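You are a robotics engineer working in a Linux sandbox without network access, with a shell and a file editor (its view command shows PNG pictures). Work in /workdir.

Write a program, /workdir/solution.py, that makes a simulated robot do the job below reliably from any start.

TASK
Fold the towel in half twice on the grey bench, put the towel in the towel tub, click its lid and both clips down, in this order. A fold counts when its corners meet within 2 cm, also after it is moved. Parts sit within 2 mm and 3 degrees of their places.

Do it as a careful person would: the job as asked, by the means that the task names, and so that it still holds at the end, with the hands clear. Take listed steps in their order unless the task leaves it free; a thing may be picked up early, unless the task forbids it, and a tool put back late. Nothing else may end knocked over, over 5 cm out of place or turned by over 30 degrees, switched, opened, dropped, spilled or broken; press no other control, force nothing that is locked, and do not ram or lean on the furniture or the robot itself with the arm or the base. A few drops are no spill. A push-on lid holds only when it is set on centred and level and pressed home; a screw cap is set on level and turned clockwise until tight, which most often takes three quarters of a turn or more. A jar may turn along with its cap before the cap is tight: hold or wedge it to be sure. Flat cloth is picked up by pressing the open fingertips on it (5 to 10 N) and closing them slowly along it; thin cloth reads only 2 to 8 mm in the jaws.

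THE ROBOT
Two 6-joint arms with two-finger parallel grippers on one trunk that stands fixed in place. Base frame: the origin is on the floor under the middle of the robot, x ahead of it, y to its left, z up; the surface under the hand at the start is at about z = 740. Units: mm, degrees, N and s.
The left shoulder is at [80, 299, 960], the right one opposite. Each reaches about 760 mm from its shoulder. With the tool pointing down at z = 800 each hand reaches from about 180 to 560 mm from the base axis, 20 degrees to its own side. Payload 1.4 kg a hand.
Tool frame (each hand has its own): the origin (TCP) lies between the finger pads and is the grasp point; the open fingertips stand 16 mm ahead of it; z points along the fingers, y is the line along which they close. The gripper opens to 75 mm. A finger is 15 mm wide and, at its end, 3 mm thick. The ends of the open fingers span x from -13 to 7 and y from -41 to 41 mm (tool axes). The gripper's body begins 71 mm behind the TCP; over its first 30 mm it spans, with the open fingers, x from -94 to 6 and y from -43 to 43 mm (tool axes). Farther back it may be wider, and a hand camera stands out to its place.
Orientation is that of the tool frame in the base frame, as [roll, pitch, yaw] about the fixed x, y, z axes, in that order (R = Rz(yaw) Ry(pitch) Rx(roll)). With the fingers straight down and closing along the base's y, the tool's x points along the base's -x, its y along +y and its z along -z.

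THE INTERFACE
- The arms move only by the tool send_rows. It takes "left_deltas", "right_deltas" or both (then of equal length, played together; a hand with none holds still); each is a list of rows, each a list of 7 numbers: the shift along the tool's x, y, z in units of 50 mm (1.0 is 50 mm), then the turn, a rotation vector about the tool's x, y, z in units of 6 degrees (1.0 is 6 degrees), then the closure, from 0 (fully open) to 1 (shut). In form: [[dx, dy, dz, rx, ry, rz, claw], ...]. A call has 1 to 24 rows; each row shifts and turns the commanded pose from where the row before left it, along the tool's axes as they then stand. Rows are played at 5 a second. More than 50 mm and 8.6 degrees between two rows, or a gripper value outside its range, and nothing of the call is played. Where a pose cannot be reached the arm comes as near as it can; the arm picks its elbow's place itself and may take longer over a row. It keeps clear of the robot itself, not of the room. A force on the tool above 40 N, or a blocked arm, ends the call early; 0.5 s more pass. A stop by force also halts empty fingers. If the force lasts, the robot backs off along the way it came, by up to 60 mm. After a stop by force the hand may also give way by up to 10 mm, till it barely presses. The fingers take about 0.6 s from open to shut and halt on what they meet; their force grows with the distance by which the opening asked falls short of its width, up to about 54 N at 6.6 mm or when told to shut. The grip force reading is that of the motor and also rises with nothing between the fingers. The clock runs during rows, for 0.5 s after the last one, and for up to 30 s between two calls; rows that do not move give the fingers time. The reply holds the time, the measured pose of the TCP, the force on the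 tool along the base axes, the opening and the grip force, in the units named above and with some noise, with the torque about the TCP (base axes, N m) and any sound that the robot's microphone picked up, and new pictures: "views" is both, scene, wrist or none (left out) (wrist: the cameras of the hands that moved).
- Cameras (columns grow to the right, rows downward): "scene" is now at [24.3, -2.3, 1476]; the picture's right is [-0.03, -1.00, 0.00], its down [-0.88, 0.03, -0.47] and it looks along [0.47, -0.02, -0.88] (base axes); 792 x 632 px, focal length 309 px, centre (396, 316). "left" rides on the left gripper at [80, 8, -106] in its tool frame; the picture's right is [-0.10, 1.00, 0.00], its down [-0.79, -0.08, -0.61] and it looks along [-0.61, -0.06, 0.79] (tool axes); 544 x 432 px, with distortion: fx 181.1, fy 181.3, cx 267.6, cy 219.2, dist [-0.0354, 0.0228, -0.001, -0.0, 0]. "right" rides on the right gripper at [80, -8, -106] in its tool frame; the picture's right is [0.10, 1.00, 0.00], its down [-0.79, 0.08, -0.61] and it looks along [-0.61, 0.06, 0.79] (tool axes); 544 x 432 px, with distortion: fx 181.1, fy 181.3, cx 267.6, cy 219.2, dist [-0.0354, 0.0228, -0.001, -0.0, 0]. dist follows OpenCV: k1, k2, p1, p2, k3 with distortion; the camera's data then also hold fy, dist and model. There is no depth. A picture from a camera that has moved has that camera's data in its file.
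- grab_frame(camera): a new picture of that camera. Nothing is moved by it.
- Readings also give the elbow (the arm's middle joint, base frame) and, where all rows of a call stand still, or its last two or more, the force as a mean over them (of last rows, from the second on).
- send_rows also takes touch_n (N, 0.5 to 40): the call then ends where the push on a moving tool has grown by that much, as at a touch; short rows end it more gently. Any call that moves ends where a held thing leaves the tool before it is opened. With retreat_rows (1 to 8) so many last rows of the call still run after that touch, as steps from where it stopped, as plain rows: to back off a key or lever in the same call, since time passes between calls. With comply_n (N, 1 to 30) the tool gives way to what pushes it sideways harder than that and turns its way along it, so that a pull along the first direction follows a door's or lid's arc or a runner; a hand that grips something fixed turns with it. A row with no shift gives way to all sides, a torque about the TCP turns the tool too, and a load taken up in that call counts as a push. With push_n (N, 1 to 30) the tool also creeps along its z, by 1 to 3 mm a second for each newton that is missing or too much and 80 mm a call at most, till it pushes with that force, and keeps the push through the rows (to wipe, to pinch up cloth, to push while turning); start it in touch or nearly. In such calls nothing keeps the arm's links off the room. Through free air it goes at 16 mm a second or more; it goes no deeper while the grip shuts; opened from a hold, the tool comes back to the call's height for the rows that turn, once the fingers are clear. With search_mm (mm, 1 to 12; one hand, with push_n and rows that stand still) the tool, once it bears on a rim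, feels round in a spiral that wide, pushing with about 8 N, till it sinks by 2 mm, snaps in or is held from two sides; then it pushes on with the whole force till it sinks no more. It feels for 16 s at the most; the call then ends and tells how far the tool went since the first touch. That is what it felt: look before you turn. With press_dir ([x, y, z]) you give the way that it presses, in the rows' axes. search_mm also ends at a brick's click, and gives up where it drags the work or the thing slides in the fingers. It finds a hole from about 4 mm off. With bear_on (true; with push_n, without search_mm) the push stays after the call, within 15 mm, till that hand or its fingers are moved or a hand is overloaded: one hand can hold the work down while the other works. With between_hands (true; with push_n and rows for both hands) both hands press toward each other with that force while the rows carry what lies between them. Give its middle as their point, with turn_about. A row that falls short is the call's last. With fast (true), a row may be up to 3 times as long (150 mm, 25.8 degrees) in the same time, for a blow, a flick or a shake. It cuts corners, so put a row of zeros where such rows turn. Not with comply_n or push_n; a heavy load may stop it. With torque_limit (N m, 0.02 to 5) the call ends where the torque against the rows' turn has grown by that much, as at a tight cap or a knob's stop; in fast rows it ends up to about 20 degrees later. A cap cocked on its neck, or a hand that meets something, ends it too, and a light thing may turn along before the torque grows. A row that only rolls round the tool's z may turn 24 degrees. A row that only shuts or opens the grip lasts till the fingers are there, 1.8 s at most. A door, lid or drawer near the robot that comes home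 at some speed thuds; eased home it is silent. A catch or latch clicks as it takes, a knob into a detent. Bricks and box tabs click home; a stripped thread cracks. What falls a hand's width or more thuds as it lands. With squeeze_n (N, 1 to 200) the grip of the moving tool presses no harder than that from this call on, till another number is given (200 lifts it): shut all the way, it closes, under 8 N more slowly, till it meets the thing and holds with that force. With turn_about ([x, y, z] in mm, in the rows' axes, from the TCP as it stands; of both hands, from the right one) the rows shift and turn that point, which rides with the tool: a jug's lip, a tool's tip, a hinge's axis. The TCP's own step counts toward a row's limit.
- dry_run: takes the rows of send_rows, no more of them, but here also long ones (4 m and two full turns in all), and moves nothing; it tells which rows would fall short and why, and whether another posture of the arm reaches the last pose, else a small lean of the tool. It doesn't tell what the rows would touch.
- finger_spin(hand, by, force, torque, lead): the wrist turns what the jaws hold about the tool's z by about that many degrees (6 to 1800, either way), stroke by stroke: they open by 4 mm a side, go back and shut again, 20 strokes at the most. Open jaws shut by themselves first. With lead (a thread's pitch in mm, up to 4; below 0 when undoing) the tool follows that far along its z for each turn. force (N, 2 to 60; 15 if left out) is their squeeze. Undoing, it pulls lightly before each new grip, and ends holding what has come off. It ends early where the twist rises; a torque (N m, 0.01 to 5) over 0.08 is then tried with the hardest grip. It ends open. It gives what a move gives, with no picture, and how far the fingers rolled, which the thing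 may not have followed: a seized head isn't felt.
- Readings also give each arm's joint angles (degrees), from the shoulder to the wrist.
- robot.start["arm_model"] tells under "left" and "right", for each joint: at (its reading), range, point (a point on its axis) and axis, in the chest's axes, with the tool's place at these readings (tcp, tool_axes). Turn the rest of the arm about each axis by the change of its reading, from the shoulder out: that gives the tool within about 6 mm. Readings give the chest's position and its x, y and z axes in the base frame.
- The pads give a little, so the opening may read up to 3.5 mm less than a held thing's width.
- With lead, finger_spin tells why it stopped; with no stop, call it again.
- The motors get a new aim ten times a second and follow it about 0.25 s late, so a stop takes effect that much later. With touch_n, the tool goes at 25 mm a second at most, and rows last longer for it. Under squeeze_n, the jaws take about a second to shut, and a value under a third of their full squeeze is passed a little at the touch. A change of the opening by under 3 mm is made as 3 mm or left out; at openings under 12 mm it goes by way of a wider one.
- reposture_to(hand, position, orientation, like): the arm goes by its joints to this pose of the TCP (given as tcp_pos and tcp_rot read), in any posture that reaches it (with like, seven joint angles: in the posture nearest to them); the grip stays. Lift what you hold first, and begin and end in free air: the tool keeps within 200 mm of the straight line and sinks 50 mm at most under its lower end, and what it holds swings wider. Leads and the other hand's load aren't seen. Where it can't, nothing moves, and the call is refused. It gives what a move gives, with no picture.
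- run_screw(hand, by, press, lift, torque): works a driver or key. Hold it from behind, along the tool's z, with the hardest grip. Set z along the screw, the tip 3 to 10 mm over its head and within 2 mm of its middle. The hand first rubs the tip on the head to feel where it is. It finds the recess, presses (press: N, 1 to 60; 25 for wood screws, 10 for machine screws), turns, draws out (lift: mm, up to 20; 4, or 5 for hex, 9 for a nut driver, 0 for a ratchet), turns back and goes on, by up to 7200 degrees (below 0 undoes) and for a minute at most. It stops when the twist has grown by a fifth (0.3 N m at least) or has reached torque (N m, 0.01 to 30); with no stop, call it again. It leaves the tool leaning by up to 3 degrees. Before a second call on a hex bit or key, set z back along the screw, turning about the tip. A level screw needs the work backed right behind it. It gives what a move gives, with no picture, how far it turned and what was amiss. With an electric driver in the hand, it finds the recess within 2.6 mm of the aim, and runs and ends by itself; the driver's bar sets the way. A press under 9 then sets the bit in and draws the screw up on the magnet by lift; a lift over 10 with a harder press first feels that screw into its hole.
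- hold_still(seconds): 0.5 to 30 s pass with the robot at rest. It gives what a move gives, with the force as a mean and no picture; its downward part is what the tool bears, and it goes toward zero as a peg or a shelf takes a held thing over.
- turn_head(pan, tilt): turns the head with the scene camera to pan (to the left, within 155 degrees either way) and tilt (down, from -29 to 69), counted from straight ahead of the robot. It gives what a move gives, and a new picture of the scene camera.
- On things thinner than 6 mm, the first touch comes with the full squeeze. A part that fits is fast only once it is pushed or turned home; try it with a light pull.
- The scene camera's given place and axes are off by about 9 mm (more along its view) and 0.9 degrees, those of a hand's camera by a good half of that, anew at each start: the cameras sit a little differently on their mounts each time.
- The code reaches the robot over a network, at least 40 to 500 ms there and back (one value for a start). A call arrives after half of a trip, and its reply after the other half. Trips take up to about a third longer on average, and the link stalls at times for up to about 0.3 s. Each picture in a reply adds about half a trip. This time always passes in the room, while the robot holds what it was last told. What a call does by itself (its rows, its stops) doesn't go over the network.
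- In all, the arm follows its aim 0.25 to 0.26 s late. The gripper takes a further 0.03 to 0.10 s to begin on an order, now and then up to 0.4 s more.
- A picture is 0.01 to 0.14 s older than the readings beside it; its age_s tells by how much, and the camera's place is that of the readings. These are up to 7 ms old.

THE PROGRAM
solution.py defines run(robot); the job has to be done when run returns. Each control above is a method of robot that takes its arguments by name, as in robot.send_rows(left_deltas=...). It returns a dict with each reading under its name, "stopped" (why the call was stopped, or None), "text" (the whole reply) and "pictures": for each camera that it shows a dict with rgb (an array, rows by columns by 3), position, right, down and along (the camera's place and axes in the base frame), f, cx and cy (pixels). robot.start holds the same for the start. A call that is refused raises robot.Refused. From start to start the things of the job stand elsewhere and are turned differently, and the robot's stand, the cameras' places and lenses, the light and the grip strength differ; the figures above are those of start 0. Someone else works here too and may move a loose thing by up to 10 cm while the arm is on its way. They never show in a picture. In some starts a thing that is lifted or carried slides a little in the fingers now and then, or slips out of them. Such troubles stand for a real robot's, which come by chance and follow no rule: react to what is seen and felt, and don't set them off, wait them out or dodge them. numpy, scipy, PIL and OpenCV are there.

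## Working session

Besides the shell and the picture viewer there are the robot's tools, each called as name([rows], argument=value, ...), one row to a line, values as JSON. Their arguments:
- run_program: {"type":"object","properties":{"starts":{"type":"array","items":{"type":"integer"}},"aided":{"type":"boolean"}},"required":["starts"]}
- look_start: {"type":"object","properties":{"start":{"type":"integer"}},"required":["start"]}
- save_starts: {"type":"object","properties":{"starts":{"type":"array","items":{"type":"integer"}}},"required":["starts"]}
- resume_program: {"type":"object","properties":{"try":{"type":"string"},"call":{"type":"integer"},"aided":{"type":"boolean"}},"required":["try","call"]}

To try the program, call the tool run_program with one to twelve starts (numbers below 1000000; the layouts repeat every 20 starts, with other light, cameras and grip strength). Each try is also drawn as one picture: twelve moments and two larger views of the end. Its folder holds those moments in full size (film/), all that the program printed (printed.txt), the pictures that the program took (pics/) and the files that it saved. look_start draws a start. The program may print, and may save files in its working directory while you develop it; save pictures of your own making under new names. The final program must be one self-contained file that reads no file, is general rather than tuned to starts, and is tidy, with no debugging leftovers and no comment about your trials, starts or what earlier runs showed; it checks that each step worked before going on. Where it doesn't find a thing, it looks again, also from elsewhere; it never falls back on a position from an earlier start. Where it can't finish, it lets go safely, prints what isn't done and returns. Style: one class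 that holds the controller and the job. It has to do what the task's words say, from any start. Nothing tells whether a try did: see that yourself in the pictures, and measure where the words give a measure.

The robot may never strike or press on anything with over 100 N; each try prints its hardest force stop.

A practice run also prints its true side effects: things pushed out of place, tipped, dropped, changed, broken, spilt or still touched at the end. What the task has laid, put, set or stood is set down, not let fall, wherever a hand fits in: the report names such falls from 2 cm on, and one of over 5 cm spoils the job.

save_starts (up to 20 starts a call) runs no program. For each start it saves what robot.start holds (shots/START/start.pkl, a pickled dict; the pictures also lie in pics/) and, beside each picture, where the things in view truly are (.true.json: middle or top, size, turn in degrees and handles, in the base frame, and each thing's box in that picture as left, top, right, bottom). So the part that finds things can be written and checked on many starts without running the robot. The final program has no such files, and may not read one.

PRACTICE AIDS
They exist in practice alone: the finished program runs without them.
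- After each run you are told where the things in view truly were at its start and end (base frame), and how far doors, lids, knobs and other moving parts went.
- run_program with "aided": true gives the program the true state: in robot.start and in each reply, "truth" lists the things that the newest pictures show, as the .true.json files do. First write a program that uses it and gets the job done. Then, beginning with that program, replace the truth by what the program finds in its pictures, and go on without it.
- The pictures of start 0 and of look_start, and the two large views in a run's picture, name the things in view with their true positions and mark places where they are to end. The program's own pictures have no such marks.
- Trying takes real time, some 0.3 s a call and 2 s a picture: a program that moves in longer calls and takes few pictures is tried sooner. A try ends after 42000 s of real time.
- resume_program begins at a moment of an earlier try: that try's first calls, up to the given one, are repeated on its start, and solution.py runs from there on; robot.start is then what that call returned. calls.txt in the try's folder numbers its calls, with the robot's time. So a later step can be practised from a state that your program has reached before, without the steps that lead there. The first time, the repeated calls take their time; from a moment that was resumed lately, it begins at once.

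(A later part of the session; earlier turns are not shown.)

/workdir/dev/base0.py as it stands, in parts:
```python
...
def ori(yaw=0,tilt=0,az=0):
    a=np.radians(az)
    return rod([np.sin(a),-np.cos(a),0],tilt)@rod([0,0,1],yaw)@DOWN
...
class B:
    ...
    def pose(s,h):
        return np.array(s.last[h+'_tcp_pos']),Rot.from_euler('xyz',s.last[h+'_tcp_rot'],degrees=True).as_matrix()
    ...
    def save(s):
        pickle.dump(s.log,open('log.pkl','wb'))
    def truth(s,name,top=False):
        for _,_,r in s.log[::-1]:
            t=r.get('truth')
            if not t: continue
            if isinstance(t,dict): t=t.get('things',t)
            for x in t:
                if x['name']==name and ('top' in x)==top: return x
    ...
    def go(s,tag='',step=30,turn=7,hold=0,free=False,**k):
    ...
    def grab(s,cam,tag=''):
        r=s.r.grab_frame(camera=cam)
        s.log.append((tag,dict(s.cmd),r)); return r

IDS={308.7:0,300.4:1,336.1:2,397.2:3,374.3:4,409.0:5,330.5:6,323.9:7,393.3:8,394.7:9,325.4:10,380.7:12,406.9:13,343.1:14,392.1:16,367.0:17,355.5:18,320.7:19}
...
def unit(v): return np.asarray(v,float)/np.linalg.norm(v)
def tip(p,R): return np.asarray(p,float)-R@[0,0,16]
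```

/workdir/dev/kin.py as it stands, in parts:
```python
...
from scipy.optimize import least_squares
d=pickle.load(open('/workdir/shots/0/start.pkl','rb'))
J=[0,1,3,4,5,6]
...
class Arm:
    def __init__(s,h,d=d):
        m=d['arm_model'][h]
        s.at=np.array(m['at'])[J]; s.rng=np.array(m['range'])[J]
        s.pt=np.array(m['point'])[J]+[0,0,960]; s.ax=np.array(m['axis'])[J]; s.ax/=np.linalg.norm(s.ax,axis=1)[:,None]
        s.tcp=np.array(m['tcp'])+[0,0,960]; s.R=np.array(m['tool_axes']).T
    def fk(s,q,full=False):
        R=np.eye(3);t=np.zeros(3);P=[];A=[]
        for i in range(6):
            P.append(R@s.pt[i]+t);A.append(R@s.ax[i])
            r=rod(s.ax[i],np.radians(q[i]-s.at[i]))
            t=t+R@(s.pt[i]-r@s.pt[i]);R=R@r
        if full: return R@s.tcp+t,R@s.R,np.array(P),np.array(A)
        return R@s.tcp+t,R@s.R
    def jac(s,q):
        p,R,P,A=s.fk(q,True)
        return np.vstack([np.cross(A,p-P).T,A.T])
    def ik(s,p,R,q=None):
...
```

View /workdir/pics/z.png

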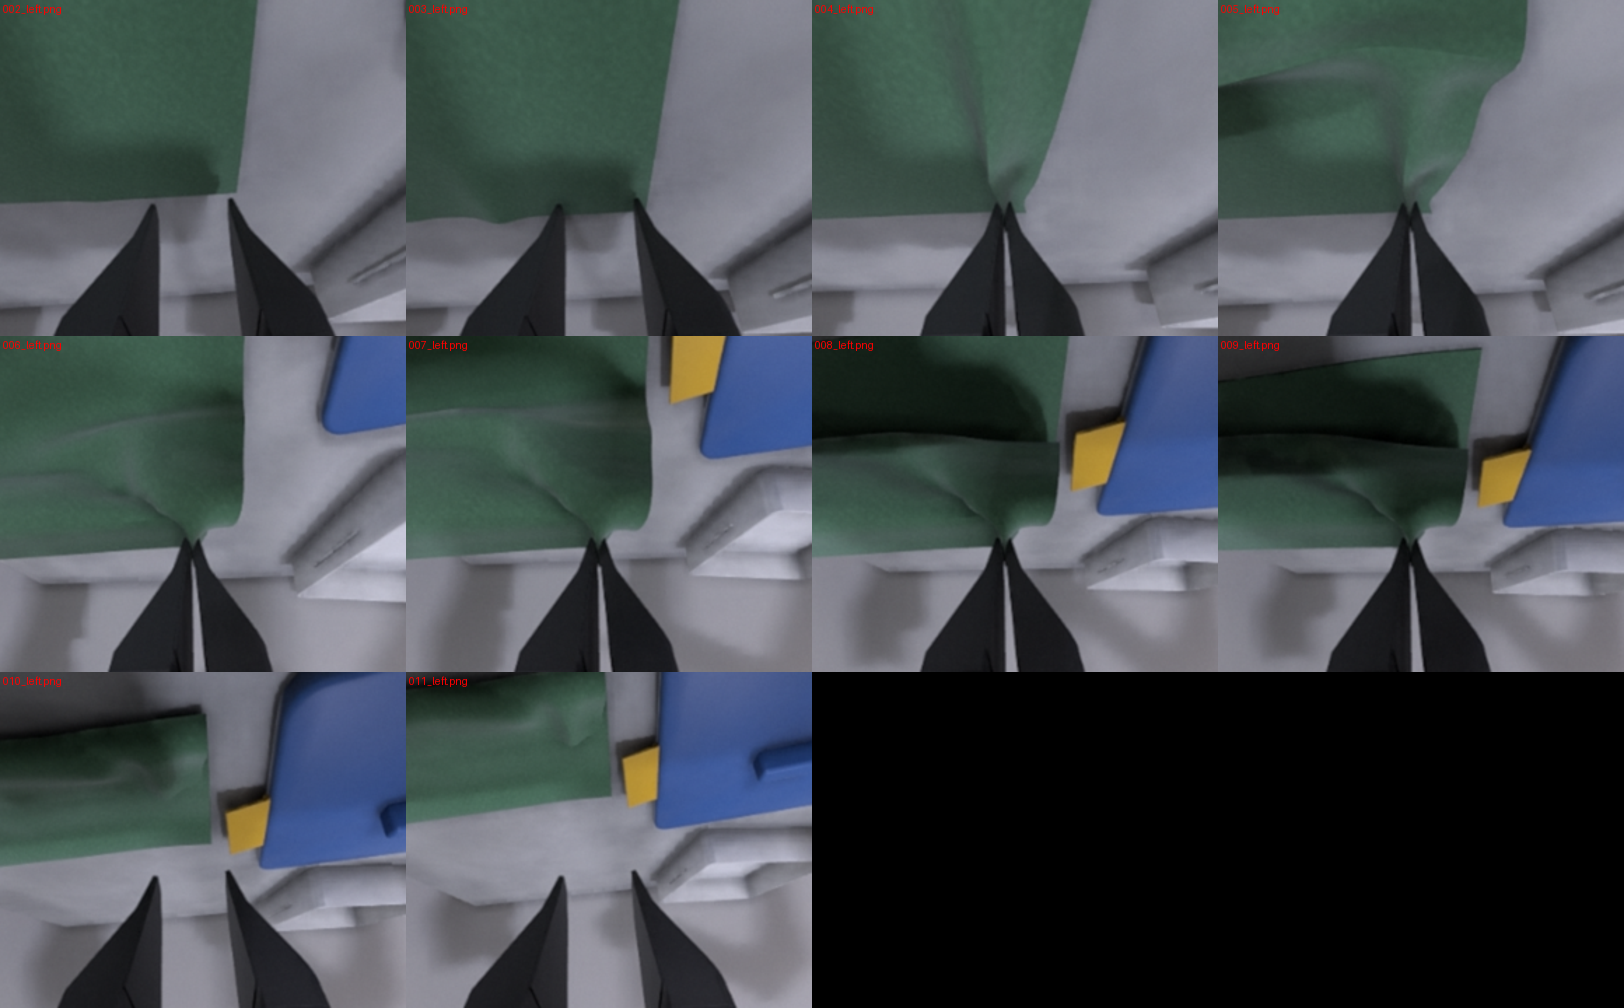

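View /workdir/runs/004_start0/film.png

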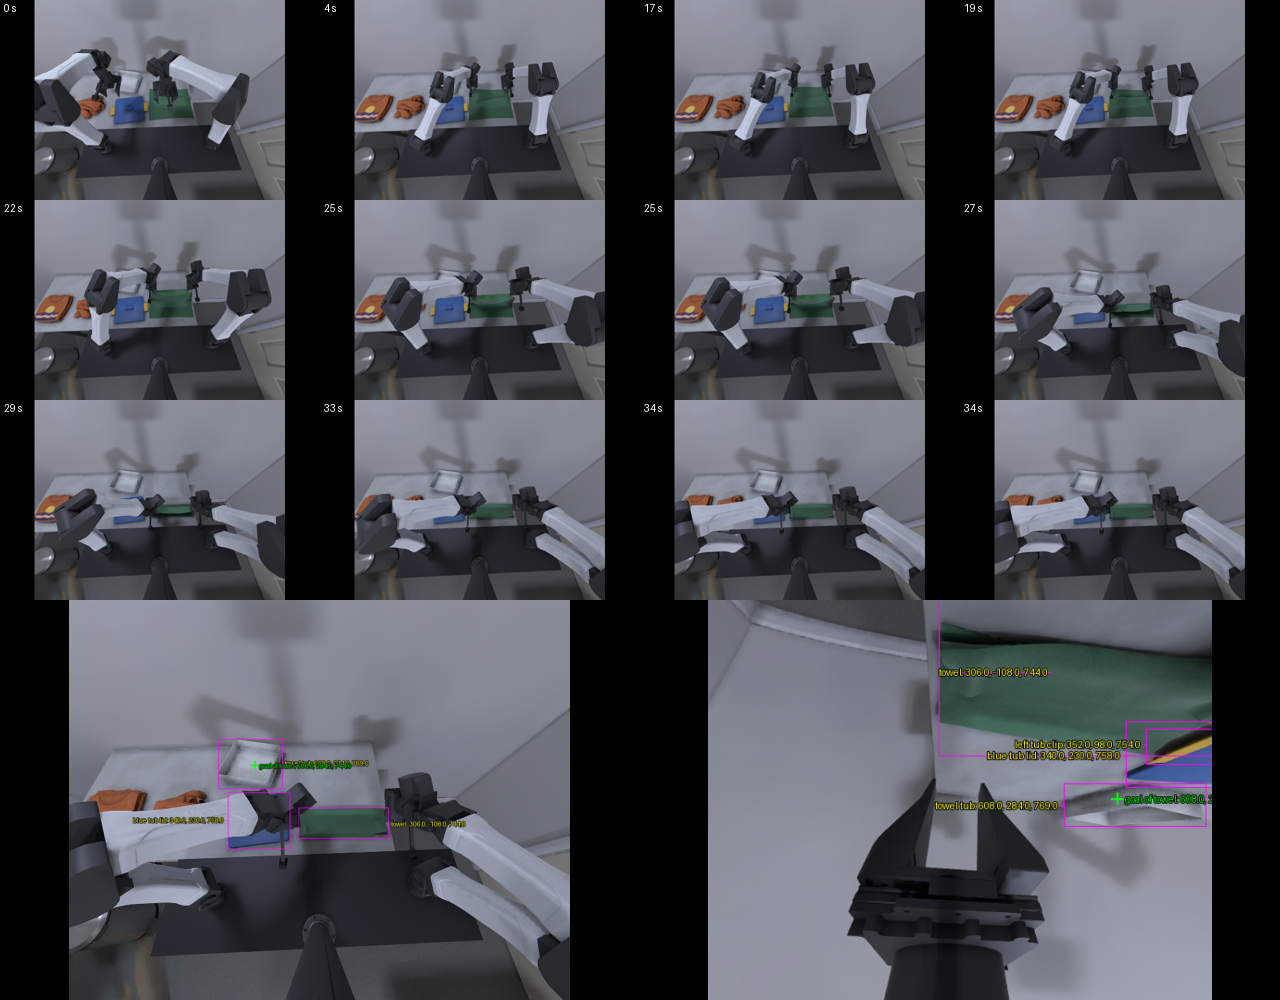

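```bash
cd /workdir/dev; cat > a1.py <<'E'
from kin import *
import glob
np.set_printoptions(precision=2,suppress=True,linewidth=200)
p=d['pictures']['scene']
def back(p,u,v,z):
    r=p['along']+p['right']*(u-p['cx'])/p['f']+p['down']*(v-p['cy'])/p['f']
    return p['position']+r*(z-p['position'][2])/r[2]
for uv in [(130,562),(654,537),(560,395),(300,404),(558,455),(228,468)]: print(uv,back(p,*uv,893))
for f in sorted(glob.glob('/workdir/runs/004*/log.pkl')):
    L=pickle.load(open(f,'rb'))
    for h in ['left','right']:
        A=Arm(h,L[0][2])
        for tag,c,r in L:
            q=np.array(r[h+'_joint angles'])[J]; pp,R=A.fk(q)
            if tag in('low','push','pinch','above'):
                tau=A.jac(q).T@np.r_[np.array(r[h+'_wrist_force'])/1000,r[h+'_wrist_torque']]
                # commanded pose = low pose + unknown vertical creep
                c0=[x for x in L if x[0]==('low' if tag!='above' else tag)][0][1][h]
                best=None
                for dz in np.arange(0,70,1.) if tag in('push','pinch') else [0]:
                    qc,_=A.ik(c0[0]-[0,0,dz],c0[1],q); e=np.radians(q-qc)*[80,80,80,10,10,10]
                    k=np.linalg.norm((e-tau)[:3])
                    if best is None or k<best[0]: best=(k,dz,e)
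                print(h,tag,'fkerr',pp-r[h+'_tcp_pos'],'tau',tau,'K dq',best[2],best[1])
E
python3 a1.py
```

```text
(130, 562) [-70.91 400.63 893.  ]
(654, 537) [ -66.26 -399.24  893.  ]
(560, 395) [ 155.91 -315.59  893.  ]
(300, 404) [155.18 171.82 893.  ]
(558, 455) [  53.69 -283.    893.  ]
(228, 468) [ 52.01 281.72 893.  ]
left above fkerr [0.09 0.22 0.4 ] tau [-0.46  0.89  2.72  2.57  0.14 -0.3 ] K dq [ 0.15 -0.44  0.43 -0.1   0.01  0.02] 0
left low fkerr [-0.07  0.08 -0.31] tau [-0.17 -0.06 -0.01  0.04  0.03 -0.  ] K dq [ 0.01  0.24 -1.12  0.06  0.01  0.02] 0
left push fkerr [ 0.2   0.33 -0.17] tau [ 0.64 -3.22 -2.94 -1.5  -0.19  0.2 ] K dq [-0.13 -3.17 -2.85  0.36 -0.01  0.01] 41.0
left pinch fkerr [-0.29  0.43 -0.65] tau [ 0.5  -4.87 -2.07  0.18 -0.1  -0.03] K dq [ 0.01 -4.83 -3.27  0.04 -0.02  0.01] 57.0
right above fkerr [-0.32  0.17  0.01] tau [ 0.08  0.51  1.91  1.4  -0.02  0.03] K dq [ 0.23 -0.32  0.27  0.02  0.05  0.04] 0
right low fkerr [-0.31  0.5  -0.42] tau [ 0.07  0.51  1.9   1.41 -0.02 -0.03] K dq [ 0.51 -0.47  0.15  0.04  0.05  0.04] 0
right push fkerr [0.01 0.17 0.28] tau [ 0.28 -2.33 -1.98 -0.73 -0.14  0.06] K dq [ 0.37 -2.53 -0.67  0.03  0.03  0.03] 30.0
right pinch fkerr [0.01 0.1  0.31] tau [ 0.02 -4.18 -2.05 -0.27 -0.02  0.02] K dq [ 0.51 -4.26 -1.8  -0.22 -0.1   0.06] 46.0
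left above fkerr [-0.5  -0.16 -0.29] tau [-0.82  1.95  3.24  2.53  0.22 -0.33] K dq [ 0.27 -1.08  1.64 -0.1   0.03  0.01] 0
left low fkerr [-0.21 -0.07  0.12] tau [ 0.36 -0.14  0.13  0.24 -0.12  0.03] K dq [ 0.13 -0.74  0.47 -0.    0.03  0.01] 0
left push fkerr [0.14 0.17 0.2 ] tau [ 0.36 -2.38 -1.09  0.01 -0.14 -0.  ] K dq [ 0.13 -2.6  -0.11 -0.08  0.03  0.01] 28.0
left pinch fkerr [-0.37  0.07 -0.05] tau [ 0.13 -3.96 -1.63  0.16  0.06 -0.03] K dq [ 0.41 -3.96 -1.28 -0.44 -0.08  0.01] 44.0
right above fkerr [0.3  0.2  0.03] tau [ 0.1   0.58  1.78  1.3  -0.03 -0.07] K dq [ 0.43 -0.14  0.05  0.02  0.04  0.08] 0
right low fkerr [-0.79  0.08 -0.38] tau [ 0.22 -0.79 -0.76 -0.27 -0.06  0.04] K dq [ 0.15 -0.02 -0.59  0.05  0.04  0.07] 0
right push fkerr [0.31 0.51 0.42] tau [ 0.09 -2.28 -0.89  0.1  -0.08  0.02] K dq [ 0.29 -2.24 -1.3   0.03 -0.02  0.07] 31.0
right pinch fkerr [0.3  0.44 0.36] tau [ 0.83 -3.58 -1.48 -0.08 -0.29  0.08] K dq [ 0.85 -3.48 -2.54 -0.31 -0.14  0.05] 45.0
left above fkerr [-0.24 -0.35  0.19] tau [ 0.06 -1.78 -1.69 -1.21 -0.01  0.03] K dq [ 0.04  0.95 -0.97  0.18 -0.05 -0.02] 0
left low fkerr [-0.24 -0.38 -0.08] tau [-0.61 -0.61 -0.83 -0.69  0.16  0.04] K dq [ 0.04 -0.12 -1.01  0.09 -0.05 -0.02] 0
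left push fkerr [ 0.04 -0.38 -0.23] tau [ 0.15 -1.69 -0.43  0.49  0.   -0.07] K dq [ 0.04 -1.57 -0.66 -0.02 -0.04 -0.02] 31.0
left pinch fkerr [-0.32 -0.13 -0.44] tau [ 0.07 -4.22 -2.13 -0.23  0.13 -0.04] K dq [ 0.04 -4.28 -1.94 -0.25  0.12 -0.02] 58.0
right above fkerr [-0.07  0.35  0.37] tau [ 0.34  0.07  0.66  0.6  -0.12  0.09] K dq [ 0.15 -0.81  0.84 -0.04  0.05 -0.01] 0
right low fkerr [ 0.04 -0.07  0.46] tau [ 0.16 -0.2  -0.18 -0.06 -0.04  0.03] K dq [ 0.15 -0.66  0.17  0.01  0.07 -0.01] 0
right push fkerr [0.1  0.17 0.14] tau [ 0.2  -2.07 -0.16  0.61 -0.11  0.04] K dq [ 0.01 -1.95 -0.62 -0.06  0.03 -0.03] 29.0
right pinch fkerr [-0.7  -0.22 -0.46] tau [ 0.08 -3.56 -1.19  0.18 -0.03 -0.  ] K dq [-0.13 -3.46 -1.76 -0.27 -0.04 -0.01] 44.0
```

```bash
cd /workdir/dev; cat > vis.py <<'E'
import numpy as np, cv2, pickle, json
from scipy.spatial.transform import Rotation as Rot
from scipy.optimize import least_squares
from scipy import ndimage as ndi
np.set_printoptions(precision=1,suppress=True,linewidth=200)
def cam(p):
    R=np.array([p['right'],p['down'],p['along']]).T
    u,_,v=np.linalg.svd(R)
    return dict(p=np.array(p['position'],float),R=u@v,K=np.array([[p['f'],0,p['cx']],[0,p.get('fy',p['f']),p['cy']],[0,0,1.]]),D=np.array(p.get('dist',[0]*5),float),rgb=p['rgb'])
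def moved(c,x):
    c=dict(c); c['p']=c['p']+x[:3]; c['R']=Rot.from_rotvec(np.radians(x[3:6])).as_matrix()@c['R']; return c
def proj(c,P):
    q=(np.asarray(P,float)-c['p'])@c['R']; z=np.maximum(q[...,2],1); x=q[...,0]/z; y=q[...,1]/z
    k1,k2,p1,p2,_=c['D']; r=x*x+y*y; g=1+k1*r+k2*r*r
    xd=x*g+2*p1*x*y+p2*(r+2*x*x); yd=y*g+p1*(r+2*y*y)+2*p2*x*y
    return np.stack([c['K'][0,0]*xd+c['K'][0,2],c['K'][1,1]*yd+c['K'][1,2]],-1)
def rays(c,uv):
    n=cv2.undistortPointsIter(np.asarray(uv,float).reshape(-1,1,2),c['K'],c['D'],None,None,(3,30,1e-6)).reshape(-1,2)
    return np.c_[n,np.ones(len(n))]@c['R'].T
def back(c,uv,z):
    r=rays(c,uv); return c['p']+r*((z-c['p'][2])/r[:,2])[:,None]
def balanced(rgb):
    f=rgb.astype(np.float32); m=f.mean(2); sel=(m>70)&(f.max(2)<245)&((f.max(2)-f.min(2))<.25*m)
    g=np.median(f[sel]/m[sel][:,None],0); return f/g
def masks(rgb):
    f=cv2.GaussianBlur(balanced(rgb),(0,0),.8)+4; r,g,b=f[...,0],f[...,1],f[...,2]
    return dict(green=(g>1.15*r)&(g>1.08*b),blue=(b>1.4*r)&(b>1.2*g)&(b-r>18),yellow=(r>1.5*b)&(g>1.35*b)&(g>.68*r)&(r>g))
def rrect(L,W,r,n=24,nc=4):
    P=[];N=[]
    for k in range(4):
        a,b=((L,W),(W,L))[k%2]; R=np.array([[np.cos(k*np.pi/2),-np.sin(k*np.pi/2)],[np.sin(k*np.pi/2),np.cos(k*np.pi/2)]])
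        for t in np.linspace(-1,1,n): P.append(R@[a/2,t*(b/2-r)]);N.append(R@[1,0])
        for t in (np.arange(nc)+1)/(nc+1)*np.pi/2: nn=np.array([np.cos(t),np.sin(t)]);P.append(R@(np.array([a/2-r,b/2-r])+r*nn));N.append(R@nn)
    return np.c_[np.array(P),np.zeros(len(P))],np.c_[np.array(N),np.zeros(len(P))]
def rz(a): return Rot.from_euler('z',a,degrees=True).as_matrix()
def outline(c,pos,R,rings,L=234,W=218,r=16):
    P,N=rrect(L,W,r); T=np.cross([0,0,1],N)
    Q=np.array([(P-N*i+[0,0,z])@R.T+pos for i,z in rings]); uv=proj(c,Q)
    t=proj(c,Q[0]+T@R.T)-uv[0]; n=np.c_[t[:,1],-t[:,0]]; n/=np.linalg.norm(n,axis=1)[:,None]+1e-9
    n*=np.sign(((proj(c,Q[0]+N@R.T)-uv[0])*n).sum(1))[:,None]
    k=(uv*n).sum(2).argmax(0); i=np.arange(len(P))
    return Q[k,i],uv[k,i],n
def samp(img,uv): return ndi.map_coordinates(img,[uv[...,1],uv[...,0]],order=1,mode='nearest')
def blue_edges(c,uv,n,reach):
    f=balanced(c['rgb']); t=np.arange(-reach-4,reach+4.01,.5)
    S=uv[:,None]+n[:,None]*t[None,:,None]
    col=np.stack([samp(f[...,i],S) for i in range(3)],-1)
    ch=ndi.gaussian_filter1d(col[...,2]-col[...,0],1.5,axis=1)
    g=-np.gradient(ch,axis=1); g[:,:8]=0; g[:,-8:]=0
    i=np.arange(len(uv)); j=np.clip(g.argmax(1),8,len(t)-9)
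    a,b,cc=g[i,j-1],g[i,j],g[i,j+1]; off=t[j]+.25*(a-cc)/(a-2*b+cc-1e-9)
    ins=col[i,j-7]; out=col[i,j+7]
    H,W=f.shape[:2]; e=uv+n*off[:,None]
    ok=(ins[:,2]-ins[:,0]>25)&(abs(out[:,2]-out[:,0])<20)&(out.mean(1)>60)&(e[:,0]>4)&(e[:,1]>4)&(e[:,0]<W-5)&(e[:,1]<H-5)
    return e,ok
def things(s):
    th={}
    for c in ['scene','left','right']:
        for t in json.load(open(f'/workdir/shots/{s}/pics/000_{c}.true.json'))['things']: th[t['name']+('_top' if 'top' in t else '')]=t
    return th
def lid_true(th):
    l=th['blue tub lid']; yaw=l['yaw']; c=np.array(l['centre'][:2]+[740.])
    if 'left tub clip' in th and 'right tub clip' in th:
        a,b=[np.mean([th[k]['pivot'],th[k]['centre'],th[k]['handles'][0]],0) for k in ('left tub clip','right tub clip')]
        yaw=np.degrees(np.arctan2(*(a-b)[[1,0]])); c[:2]=(a+b)[:2]/2
    return c,yaw
RINGS=[(0,2),(0,10),(1,12),(3,13)]
def fit_cam(c,pos,R,x0=None,prior=(30,30,30,10,10,10),rings=RINGS):
    x=np.zeros(6) if x0 is None else x0
    for reach in (25,15,8,4,3):
        Q,uv,n=outline(moved(c,x),pos,R,rings); e,ok=blue_edges(c,uv,n,reach)
        if ok.sum()<20: return None
        f=lambda x:np.r_[((proj(moved(c,x),Q[ok])-e[ok])*n[ok]).sum(1),x/prior*.5]
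        x=least_squares(f,x,loss='soft_l1' if reach>5 else 'cauchy',f_scale=reach/8).x
    return x,np.median(abs(f(x)[:-6])),ok.sum(),e[ok],proj(moved(c,x),Q),ok,n[ok]
E
cat > a2.py <<'E'
from vis import *
def rep(c,r,h,pos,yaw,tag):
    o=fit_cam(c,pos,rz(yaw),prior=(30,30,30,10,10,10) if h!='scene' else (6,6,9,.6,.6,.6))
    if o is None: return
    x=o[0]
    if h!='scene':
        tcp=np.array(r[h+'_tcp_pos']); e=c['p']+x[:3]+Rot.from_rotvec(np.radians(x[3:])).apply(tcp-c['p'])-tcp
        print(tag,h,'cam',x[:3],'tcp',e,'rot',x[3:],'res %.2f'%o[1],o[2],'q',np.array(r[h+'_joint angles']))
    else: print(tag,h,x,'res %.2f'%o[1],o[2])
    return o
for s in range(10):
    d=pickle.load(open(f'/workdir/shots/{s}/start.pkl','rb')); pos,yaw=lid_true(things(s))
    for h in ['left','right','scene']: rep(cam(d['pictures'][h]),d,h,pos,yaw,s)
for f in ['003_start0','004_start0']:
  for tag,_,r in pickle.load(open(f'/workdir/runs/{f}/log.pkl','rb')):
    th={t['name']:t for t in r['truth']}
    if 'left' in r['pictures'] and 'blue tub lid' in th:
        pos,yaw=lid_true(th); c=cam(r['pictures']['left']); o=rep(c,r,'left',pos,yaw,tag)
        if tag=='lid':
            im=cv2.resize(c['rgb'][...,::-1],None,fx=4,fy=4,interpolation=cv2.INTER_CUBIC)
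            for p in o[4]: cv2.circle(im,tuple(int(v) for v in p*4+1.5),1,(0,0,255),-1)
            for p in o[3]: cv2.circle(im,tuple(int(v) for v in p*4+1.5),1,(0,255,0),-1)
            cv2.imwrite('/workdir/pics/z.png',im[:1050,450:1700])
E
python3 a2.py
```

```text
0 left cam [-3.1  2.1  0.2] tcp [-3.3  2.   0. ] rot [ 0.4  0.1 -0.6] res 0.08 86 q [ 3.8 12.6  0.  93.8 73.6 90.3  3.9]
0 right cam [-1.4 -3.7 -2.5] tcp [ 2.1 -2.4  0.3] rot [-0.7 -2.   1.8] res 0.06 75 q [45.3 19.8  0.  77.7 82.5 90.2 45.2]
0 scene [-13.6  -0.   14.1  -0.3  -0.5  -0.5] res 0.07 85
1 left cam [-3.5  5.4  8.1] tcp [-5.1  6.   6.8] rot [ 1.3  0.8 -1.4] res 0.06 90 q [23.8  3.8  0.  92.9 83.3 90.2 23.9]
1 right cam [  1.4 -16.6  -8.6] tcp [  2.8 -10.3  -6.9] rot [ 1.3 -1.1  2.8] res 0.10 83 q [46.7 22.2  0.  81.2 76.6 89.9 46.6]
1 scene [ -1.    0.7 -11.3   0.1  -0.2  -0.9] res 0.06 82
2 left cam [ 3.9 -2.5  9.5] tcp [-1.4 -5.5  5.9] rot [-1.3  2.8 -0.5] res 0.09 94 q [-31.8   4.2   0.   97.   78.3  90.5 -31.9]
2 right cam [  0.5 -10.6 -10.7] tcp [ 2.6 -6.1 -8.7] rot [ 3.2 -1.  -1.1] res 0.19 63 q [28.9 12.1  0.  94.3 73.7 89.8 28.9]
2 scene [-111.4   19.3  -24.7   -1.5   -7.2   -0.6] res 0.17 88
3 left cam [-1.9 11.9  9.1] tcp [-5.4 12.1  6.4] rot [ 2.2  1.7 -2.8] res 0.08 73 q [28.5 11.6  0.  83.1 84.4 89.7 28.4]
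3 right cam [-15.3  -1.7   5. ] tcp [-10.9   1.1   8.8] rot [ 0.6 -2.6  1.3] res 0.08 71 q [40.   9.2  0.  84.7 86.2 90.2 39.9]
3 scene [ -9.4   0.4 -21.9  -0.2  -0.4  -0.2] res 0.09 72
4 left cam [-3.6  8.8  0.3] tcp [-1.1 14.8  2.1] rot [ 3.3 -1.4  0. ] res 0.07 93 q [-36.2   4.9   0.   91.6  83.2  90.5 -36. ]
4 right cam [-4.4 -6.5 -9.5] tcp [-1.  -7.3 -7. ] rot [ 0.2 -1.8 -0.8] res 0.11 88 q [31.3 16.4  0.  83.6 80.1 89.9 31.3]
4 scene [-14.1  -5.7 -10.1  -0.5  -0.8  -0.2] res 0.04 92
5 left cam [-16.7  -5.5   6.6] tcp [-15.3  -1.4   7.5] rot [ 0.2 -0.7  2.6] res 0.12 73 q [-50.4   2.7   0.  105.   71.8  90.5 -50.3]
5 right cam [-13.1 -21.5   3.7] tcp [ -9.9 -17.9   6.5] rot [-1.  -2.2  4. ] res 0.10 83 q [49.1 27.1  0.  74.2 78.7 89.9 49. ]
5 scene [ 8.6 -1.3  0.2  0.5 -0.2 -0.3] res 0.07 93
6 left cam [-4.4  1.5 -5. ] tcp [-5.2  4.6 -5.9] rot [1.2 0.5 0.6] res 0.07 91 q [27.5  9.8  0.  86.2 83.9 90.1 27.4]
6 right cam [-12.3  -5.1  -5.4] tcp [-7.9  1.8 -1.3] rot [ 0.1 -2.9  4.8] res 0.08 76 q [43.1 15.   0.  90.7 74.5 90.2 43.1]
6 scene [-25.    0.6  19.3  -0.1  -1.    0.2] res 0.06 88
7 left cam [-12.   -2.2  -1.1] tcp [-6.6 -1.9  3. ] rot [-0.7 -2.9  1.2] res 0.09 84 q [28.3 11.3  0.  95.3 73.7 89.9 28.4]
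7 right cam [-17.2  -7.9  10.5] tcp [-14.7   1.5  13.6] rot [ 2.2 -1.9  4. ] res 0.06 82 q [40.3  9.5  0.  85.7 85.  89.9 40.3]
7 scene [-5.6  1.2 -1.8  0.3 -0.4 -0.1] res 0.06 69
8 left cam [ -5.  -12.    1.1] tcp [-3.2 -6.1  2.3] rot [-0.6 -0.8  4.9] res 0.10 92 q [-41.7   4.3   0.  103.4  71.8  90.5 -41.7]
8 right cam [-5.4 -9.2 -4. ] tcp [-8.6 -4.2 -5.8] rot [1.9 1.6 1. ] res 0.07 88 q [43.9 16.5  0.  88.8 74.8 90.  43.8]
8 scene [ 3.2  0.1 -1.5  0.1 -0.1 -0.7] res 0.06 92
9 left cam [ 1.4 -4.8 -0.9] tcp [-2.6 -0.7 -4. ] rot [1.  2.2 1.6] res 0.09 83 q [ 10.1   5.4   0.  102.1  72.1  89.8  10.2]
9 right cam [-13.9 -11.6 -16.1] tcp [ -9.3   2.7 -10.7] rot [ 3.7 -3.2  5.3] res 0.10 84 q [45.3 19.6  0.  84.8 76.2 90.1 45.3]
9 scene [ 3.2 -2.8 -0.6  0.2 -0.7 -0.4] res 0.09 63
start left cam [-3.1  2.1  0.2] tcp [-3.3  2.   0. ] rot [ 0.4  0.1 -0.6] res 0.08 86 q [ 3.8 12.6  0.  93.8 73.6 90.3  3.9]
lid left cam [-3.1  3.  -0.2] tcp [-3.4  3.3 -0.4] rot [ 0.6  0.1 -0.6] res 0.08 70 q [ 12.1  18.4   0.  111.2  50.4  89.9  12.3]
lid2 left cam [-3.1  4.  -3.8] tcp [-3.2  3.9 -4. ] rot [ 0.9  0.1 -0.4] res 0.05 47 q [ 16.4   3.6   0.  146.5   1.4  98.1  14.1]
start left cam [-3.1  2.1  0.2] tcp [-3.3  2.   0. ] rot [ 0.4  0.1 -0.6] res 0.08 86 q [ 3.8 12.6  0.  93.8 73.6 90.3  3.9]
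arc left cam [-39.1  -9.5  17.1] tcp [-36.2 -12.2  24.1] rot [ 0.6 -3.4 -1.6] res 0.08 27 q [ 36.   33.9   0.   90.   32.3 101.4  33.6]
arc left cam [-29.3  -1.5   1.7] tcp [-27.4  -3.6   7.3] rot [ 0.9 -2.7 -1.4] res 0.05 35 q [ 43.8  18.    0.  106.7  29.3 107.5  39.9]
arc left cam [ -9.3   0.9 -14.9] tcp [-7.9  0.4 -9.5] rot [ 1.8 -2.6 -0.7] res 0.06 40 q [ 54.5  12.    0.  126.3  15.2 115.5  49.3]
arc left cam [ -9.9   0.4 -16.9] tcp [ -8.3   0.  -10.5] rot [ 1.8 -3.1 -0.6] res 0.06 39 q [ 56.5  12.5   0.  129.6  11.6 116.8  51.4]
open left cam [ 0.4  1.5 -5.2] tcp [ 0.7  2.3 -4.4] rot [ 1.8 -0.5 -0.2] res 0.07 44 q [ 56.5  12.7   0.  130.7  14.2 118.8  50.9]
off left cam [-2.5  5.3 -6.2] tcp [-2.1  4.8 -4.7] rot [ 1.6 -0.8 -0.7] res 0.07 50 q [ 59.8   4.2   0.  122.7  33.5 120.3  54.4]
```

View /workdir/pics/z.png

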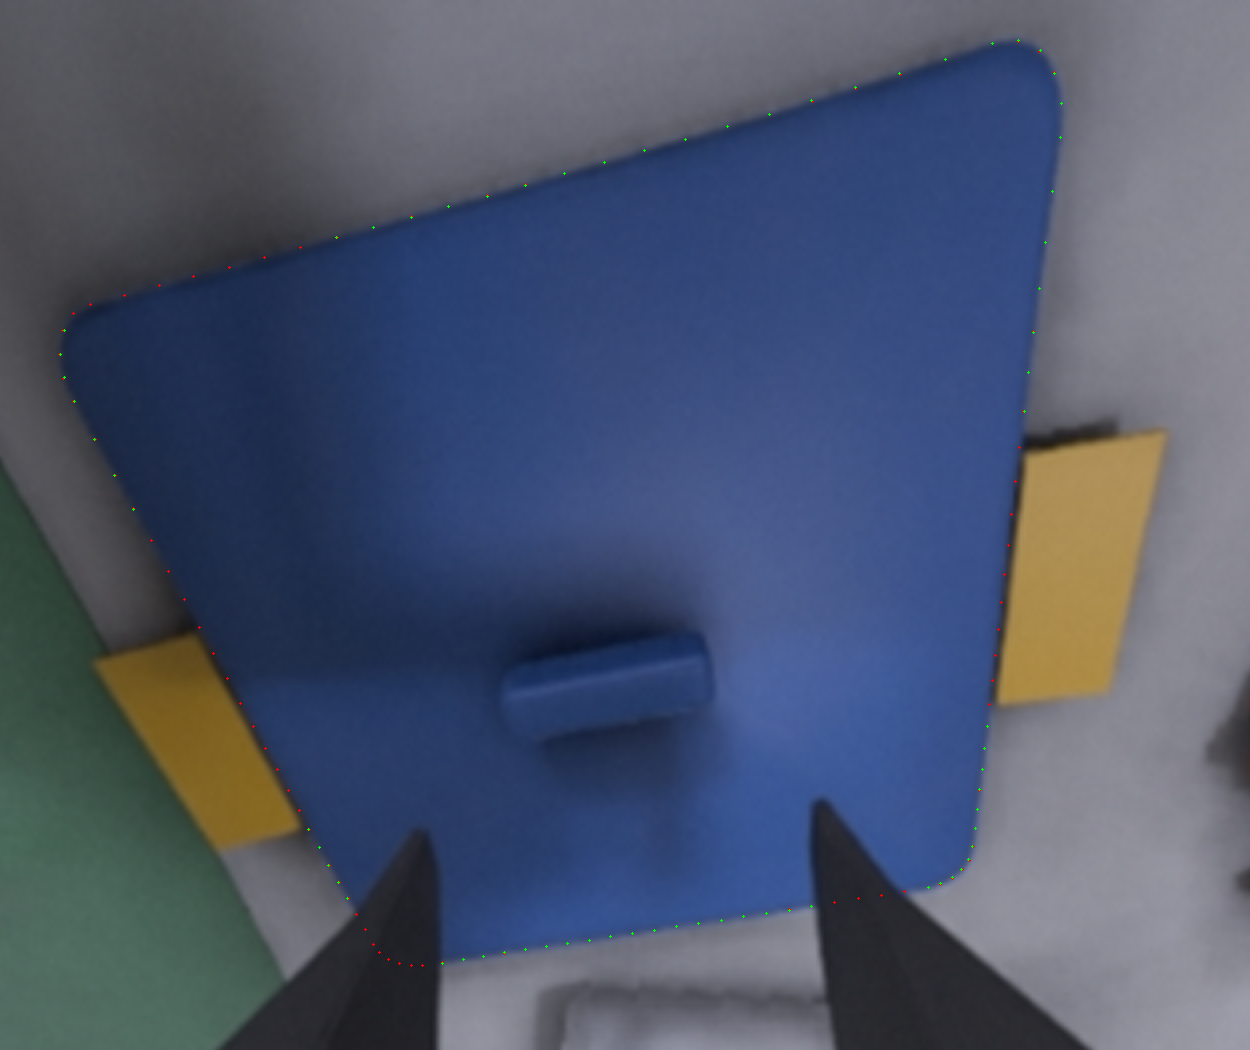

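```bash
cd /workdir/dev; cat > base1.py <<'E'
J=[0,1,3,4,5,6]; KP=np.array([80,80,80,10,10,10.])
def rod_(a,t):
    K=np.array([[0,-a[2],a[1]],[a[2],0,-a[0]],[-a[1],a[0],0]])
    return np.eye(3)+np.sin(t)*K+(1-np.cos(t))*K@K
class Arm:
    def __init__(s,m):
        s.at=np.array(m['at'])[J]; s.rng=np.array(m['range'])[J]
        s.pt=np.array(m['point'])[J]+[0,0,960]; s.ax=np.array(m['axis'])[J]; s.ax/=np.linalg.norm(s.ax,axis=1)[:,None]
        s.tcp=np.array(m['tcp'])+[0,0,960]; s.R=Rot.from_matrix(np.array(m['tool_axes']).T).as_matrix()
    def fk(s,q,full=False):
        R=np.eye(3);t=np.zeros(3);P=[];A=[]
        for i in range(6):
            P.append(R@s.pt[i]+t);A.append(R@s.ax[i])
            r=rod_(s.ax[i],np.radians(q[i]-s.at[i]))
            t=t+R@(s.pt[i]-r@s.pt[i]);R=R@r
        if full: return R@s.tcp+t,R@s.R,np.array(P),np.array(A)
        return R@s.tcp+t,R@s.R
    def ik(s,p,R,q=None):
        q=s.at.copy() if q is None else np.array(q,float)
        for it in range(60):
            p0,R0,P,A=s.fk(q,True)
            e=np.r_[p-p0,200*Rot.from_matrix(R@R0.T).as_rotvec()]
            if np.linalg.norm(e)<.05: break
            Jm=np.vstack([np.cross(A,p0-P).T,200*A.T])
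            dq=np.degrees(np.linalg.solve(Jm.T@Jm+25*np.eye(6),Jm.T@e))
            dq*=min(1,20/np.abs(dq).max())
            q=np.clip(q+dq,s.rng[:,0],s.rng[:,1])
        return q,np.linalg.norm(e)
class C(B):
    def __init__(s,robot):
        super().__init__(robot); s.t0=time.time()
        m=robot.start.get('arm_model',ARM0)
        s.arm={h:Arm(m[h]) for h in H}
    def q(s,h): return np.array(s.last[h+'_joint angles'])[J]
    def load(s,h,p,R,F,at=16):
        q,e=s.arm[h].ik(p,R,s.q(h))
        if e>1: print('   !! ik short',h,p,e)
        _,_,P,A=s.arm[h].fk(q,True)
        tau=np.cross(A,p+R[:,2]*at-P)@np.asarray(F,float)/1000
        return s.arm[h].fk(q+np.degrees(tau/KP))
    def felt(s,h,at=16):
        q=s.q(h); qc,_=s.arm[h].ik(*s.cmd[h],q); p,R,P,A=s.arm[h].fk(q,True)
        tau=np.radians(qc-q)*KP; M=np.cross(A,p+R[:,2]*at-P)/1000; w=1/np.array([.4,.7,.8,.1,.05,.05])
        F=np.linalg.lstsq(M*w[:,None],tau*w,rcond=None)[0]
        print('      felt',h,F,'dq',qc-q,'resid',np.round(tau-M@F,2).tolist())
        return F
    def tw(s,tag):
        t=s.truth('towel'); print('   TOWEL',tag,t['own_corners'],t['centre'],t['top_z'],t['lies_open'],'real',round(time.time()-s.t0))
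    def lid(s,tag=None):
        l=s.truth('blue tub lid'); a=s.truth('left tub clip'); c=s.truth('right tub clip'); t=s.truth('towel tub')
        if tag: print('   LID',tag,l['centre'],l['yaw'],l['tilt'],l['foot_top_z'],'clips',a['pivot'],a['now'],c['pivot'],c['now'],'TUB',t['centre'],t['yaw'],t['tilt'],'real',round(time.time()-s.t0))
        return l,t
    def pinch(s,g,R,op,force=7,views='both'):
        hs=list(g); cl=1-op/75
        s.go('above',**{h:(tip(g[h]+[0,0,50],R[h]),R[h],cl) for h in hs},step=40)
        s.go('low',**{h:(tip(g[h]+[0,0,10],R[h]),R[h],cl) for h in hs},step=15)
        L={h:s.load(h,tip(g[h],R[h]),R[h],[0,0,-force]) for h in hs}
        s.go('press',**{h:[(tip(g[h],R[h]),R[h]),L[h]] for h in hs},step=8,views='wrist')
        for h in hs: s.felt(h)
        n=int(np.ceil(op/6.5))
        s.go('pinch',**{h:[(L[h][0]+Z*.3*(i%2),None,x) for i,x in enumerate(np.linspace(cl,1,n+1))][1:] for h in hs},hold=1,views=views); s.tw('pinch')
E
python3 - <<'E'
import pickle
d=pickle.load(open('/workdir/shots/0/start.pkl','rb'))
open('/workdir/dev/arm0.py','w').write('ARM0='+repr(d['arm_model'])+'\n')
E
cat > e3.py <<'E'
def park(b):
    b.go('park',left=([260,560,980],ori(50)),right=([260,-560,980],ori(-50)),step=45,views='scene'); b.tw('end')
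def cloth(b,sid):
    c=np.array(b.truth('towel')['own_corners']); c[:,2]=741
    far={'right':c[1],'left':c[2]}; near={'right':c[0],'left':c[3]}; sg={'right':1,'left':-1}
    if sid in (0,6):
        op=30 if sid==0 else 40
        g={h:near[h]+[14,sg[h]*(op/2+12),0] for h in H}; R={h:ori(0) for h in H}
        b.pinch(g,R,op)
        g={h:g[h]+[0,sg[h]*op/2,0] for h in H}
        def at(x,z,tilt): R=ori(0,tilt,0); return {h:(tip([x,g[h][1],740+z],R),R) for h in H}
        x0=g['left'][0]
        for x,z,t in [(x0+15,40,0),(x0+150,200,10),(x0+210,310,30),(340,310,15),(345,270,15),(420,190,10),(470,135,15),(400,90,10),(345,35,5),(330,10,5)]:
            b.go('arc',**at(x,z,t),step=20,views='both'); b.tw((x,z))
    else:
        op,ins,yaw={1:(40,4,90),4:(30,24,90),7:(60,0,90)}[sid]
        g={h:near[h]+[ins,sg[h]*22,0] for h in H}; R={h:ori(yaw*sg[h]) for h in H}
        b.pinch(g,R,op)
        for u,z in [(.05,35),(.25,100),(.5,130),(.75,85),(.93,30),(1,10)]:
            R={h:ori(yaw*sg[h],15*u,0) for h in H}
            b.go('arc',**{h:(tip(g[h]+[(275-ins)*u,0,z],R[h]),R[h]) for h in H},step=15,views='both'); b.tw(u)
    b.go('open',**{h:(None,None,.4) for h in H},views='wrist'); b.tw('open')
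    b.go('off',**{h:(b.cmd[h][0]+[0,0,70],) for h in H},step=15,views='both'); b.tw('off')
    park(b)
def lidjob(b,sid):
    h='left'; tilt=30
    l,t=b.lid('start'); ly=(l['yaw']+180)%180-90; ty=(t['yaw']+180)%180-90
    R=ori(ly,tilt,ly); p=np.array(l['centre'])
    b.go('hover',left=(p+[30,0,130],R),right=([380,-150,900],ori(60)),step=40)
    b.go('hover',left=(p+[0,0,60],R))
    l,t=b.lid('hover'); p=np.array(l['centre']); ly=(l['yaw']+180)%180-90; R=ori(ly,tilt,ly)
    r=b.go('hover',left=(p+[0,0,110],R),hold=2,views='both')
    pos,yaw=lid_true({k:b.truth(k) for k in ['blue tub lid','left tub clip','right tub clip']})
    c=cam(r['pictures'][h]); x=fit_cam(c,pos,rz(yaw))[0]; tcp=b.pose(h)[0]; E=Rot.from_rotvec(np.radians(x[3:])).as_matrix()
    e=c['p']+x[:3]+E@(tcp-c['p'])-tcp; print('err',e,x); e[2]=0; e*=.6
    R=E.T@R; g=np.array([pos[0],pos[1],772])-e
    b.go('down',left=[(g+[0,0,40],R),(g,R)],step=12,views='wrist'); b.felt(h)
    b.go('shut',left=(None,None,1),views='wrist'); b.lid('shut')
    b.go('lift',left=(g+[30,0,130],),step=15,views='both'); b.lid('lift')
    R2=ori(0,75,90)
    b.go('under',right=[([330,-150,900],ori(20,40,90)),([330,pos[1]-200,830],R2)],views='both')
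    b.grab('left')
    R=rz(ty-ly)@R
    b.go('tub',left=([t['centre'][0],t['centre'][1],860],R),right=([330,-150,900],ori(20,40,90)),step=20,views='both')
    for z in (25,12,6,3):
        l,t=b.lid('servo'); a=np.array(b.truth('left tub clip')['pivot']); cc=b.truth('right tub clip')
        u=unit(a-cc['pivot']); v=unit(cc['axis']); n=np.cross(u,v); n*=np.sign(n[2])
        dy=(t['yaw']-np.degrees(np.arctan2(u[1],u[0]))+90)%180-90
        Rc=rz(dy)@Rot.from_rotvec(np.cross(n,Z)).as_matrix()
        d=np.array([*t['centre'][:2],808+z])-(a+cc['pivot'])/2
        b.go('servo',left=(b.cmd[h][0]+d,Rc@b.cmd[h][1]),step=8,hold=1)
    b.lid('servo'); b.grab('scene')
    p,R=b.cmd[h]
    b.go('set',left=(p-Z*8,R),step=3); b.lid('set')
    for F in (2,5,10,15,20,25,30):
        b.go('press%d'%F,left=b.load(h,p-Z*10,R,[0,0,-F],at=5),step=8); b.lid(F); b.felt(h,5)
    b.go('unload',left=(p-Z*10,R),step=15,views='both')
    b.go('open',left=(None,None,0)); b.go('up',left=(p+[-20,0,60],),views='both'); b.lid('end')
def run(robot):
    b=C(robot); sid=IDS[robot.start['pictures']['scene']['f']]
    try: (cloth if sid<10 else lidjob)(b,sid)
    finally: b.save()
E
cat > mk.sh <<'E'
cd /workdir/dev; cat vis.py arm0.py base0.py base1.py $@ > ../solution.py; python3 -m py_compile ../solution.py; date
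E
sh mk.sh e3.py
```

```text
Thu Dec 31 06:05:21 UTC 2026
```

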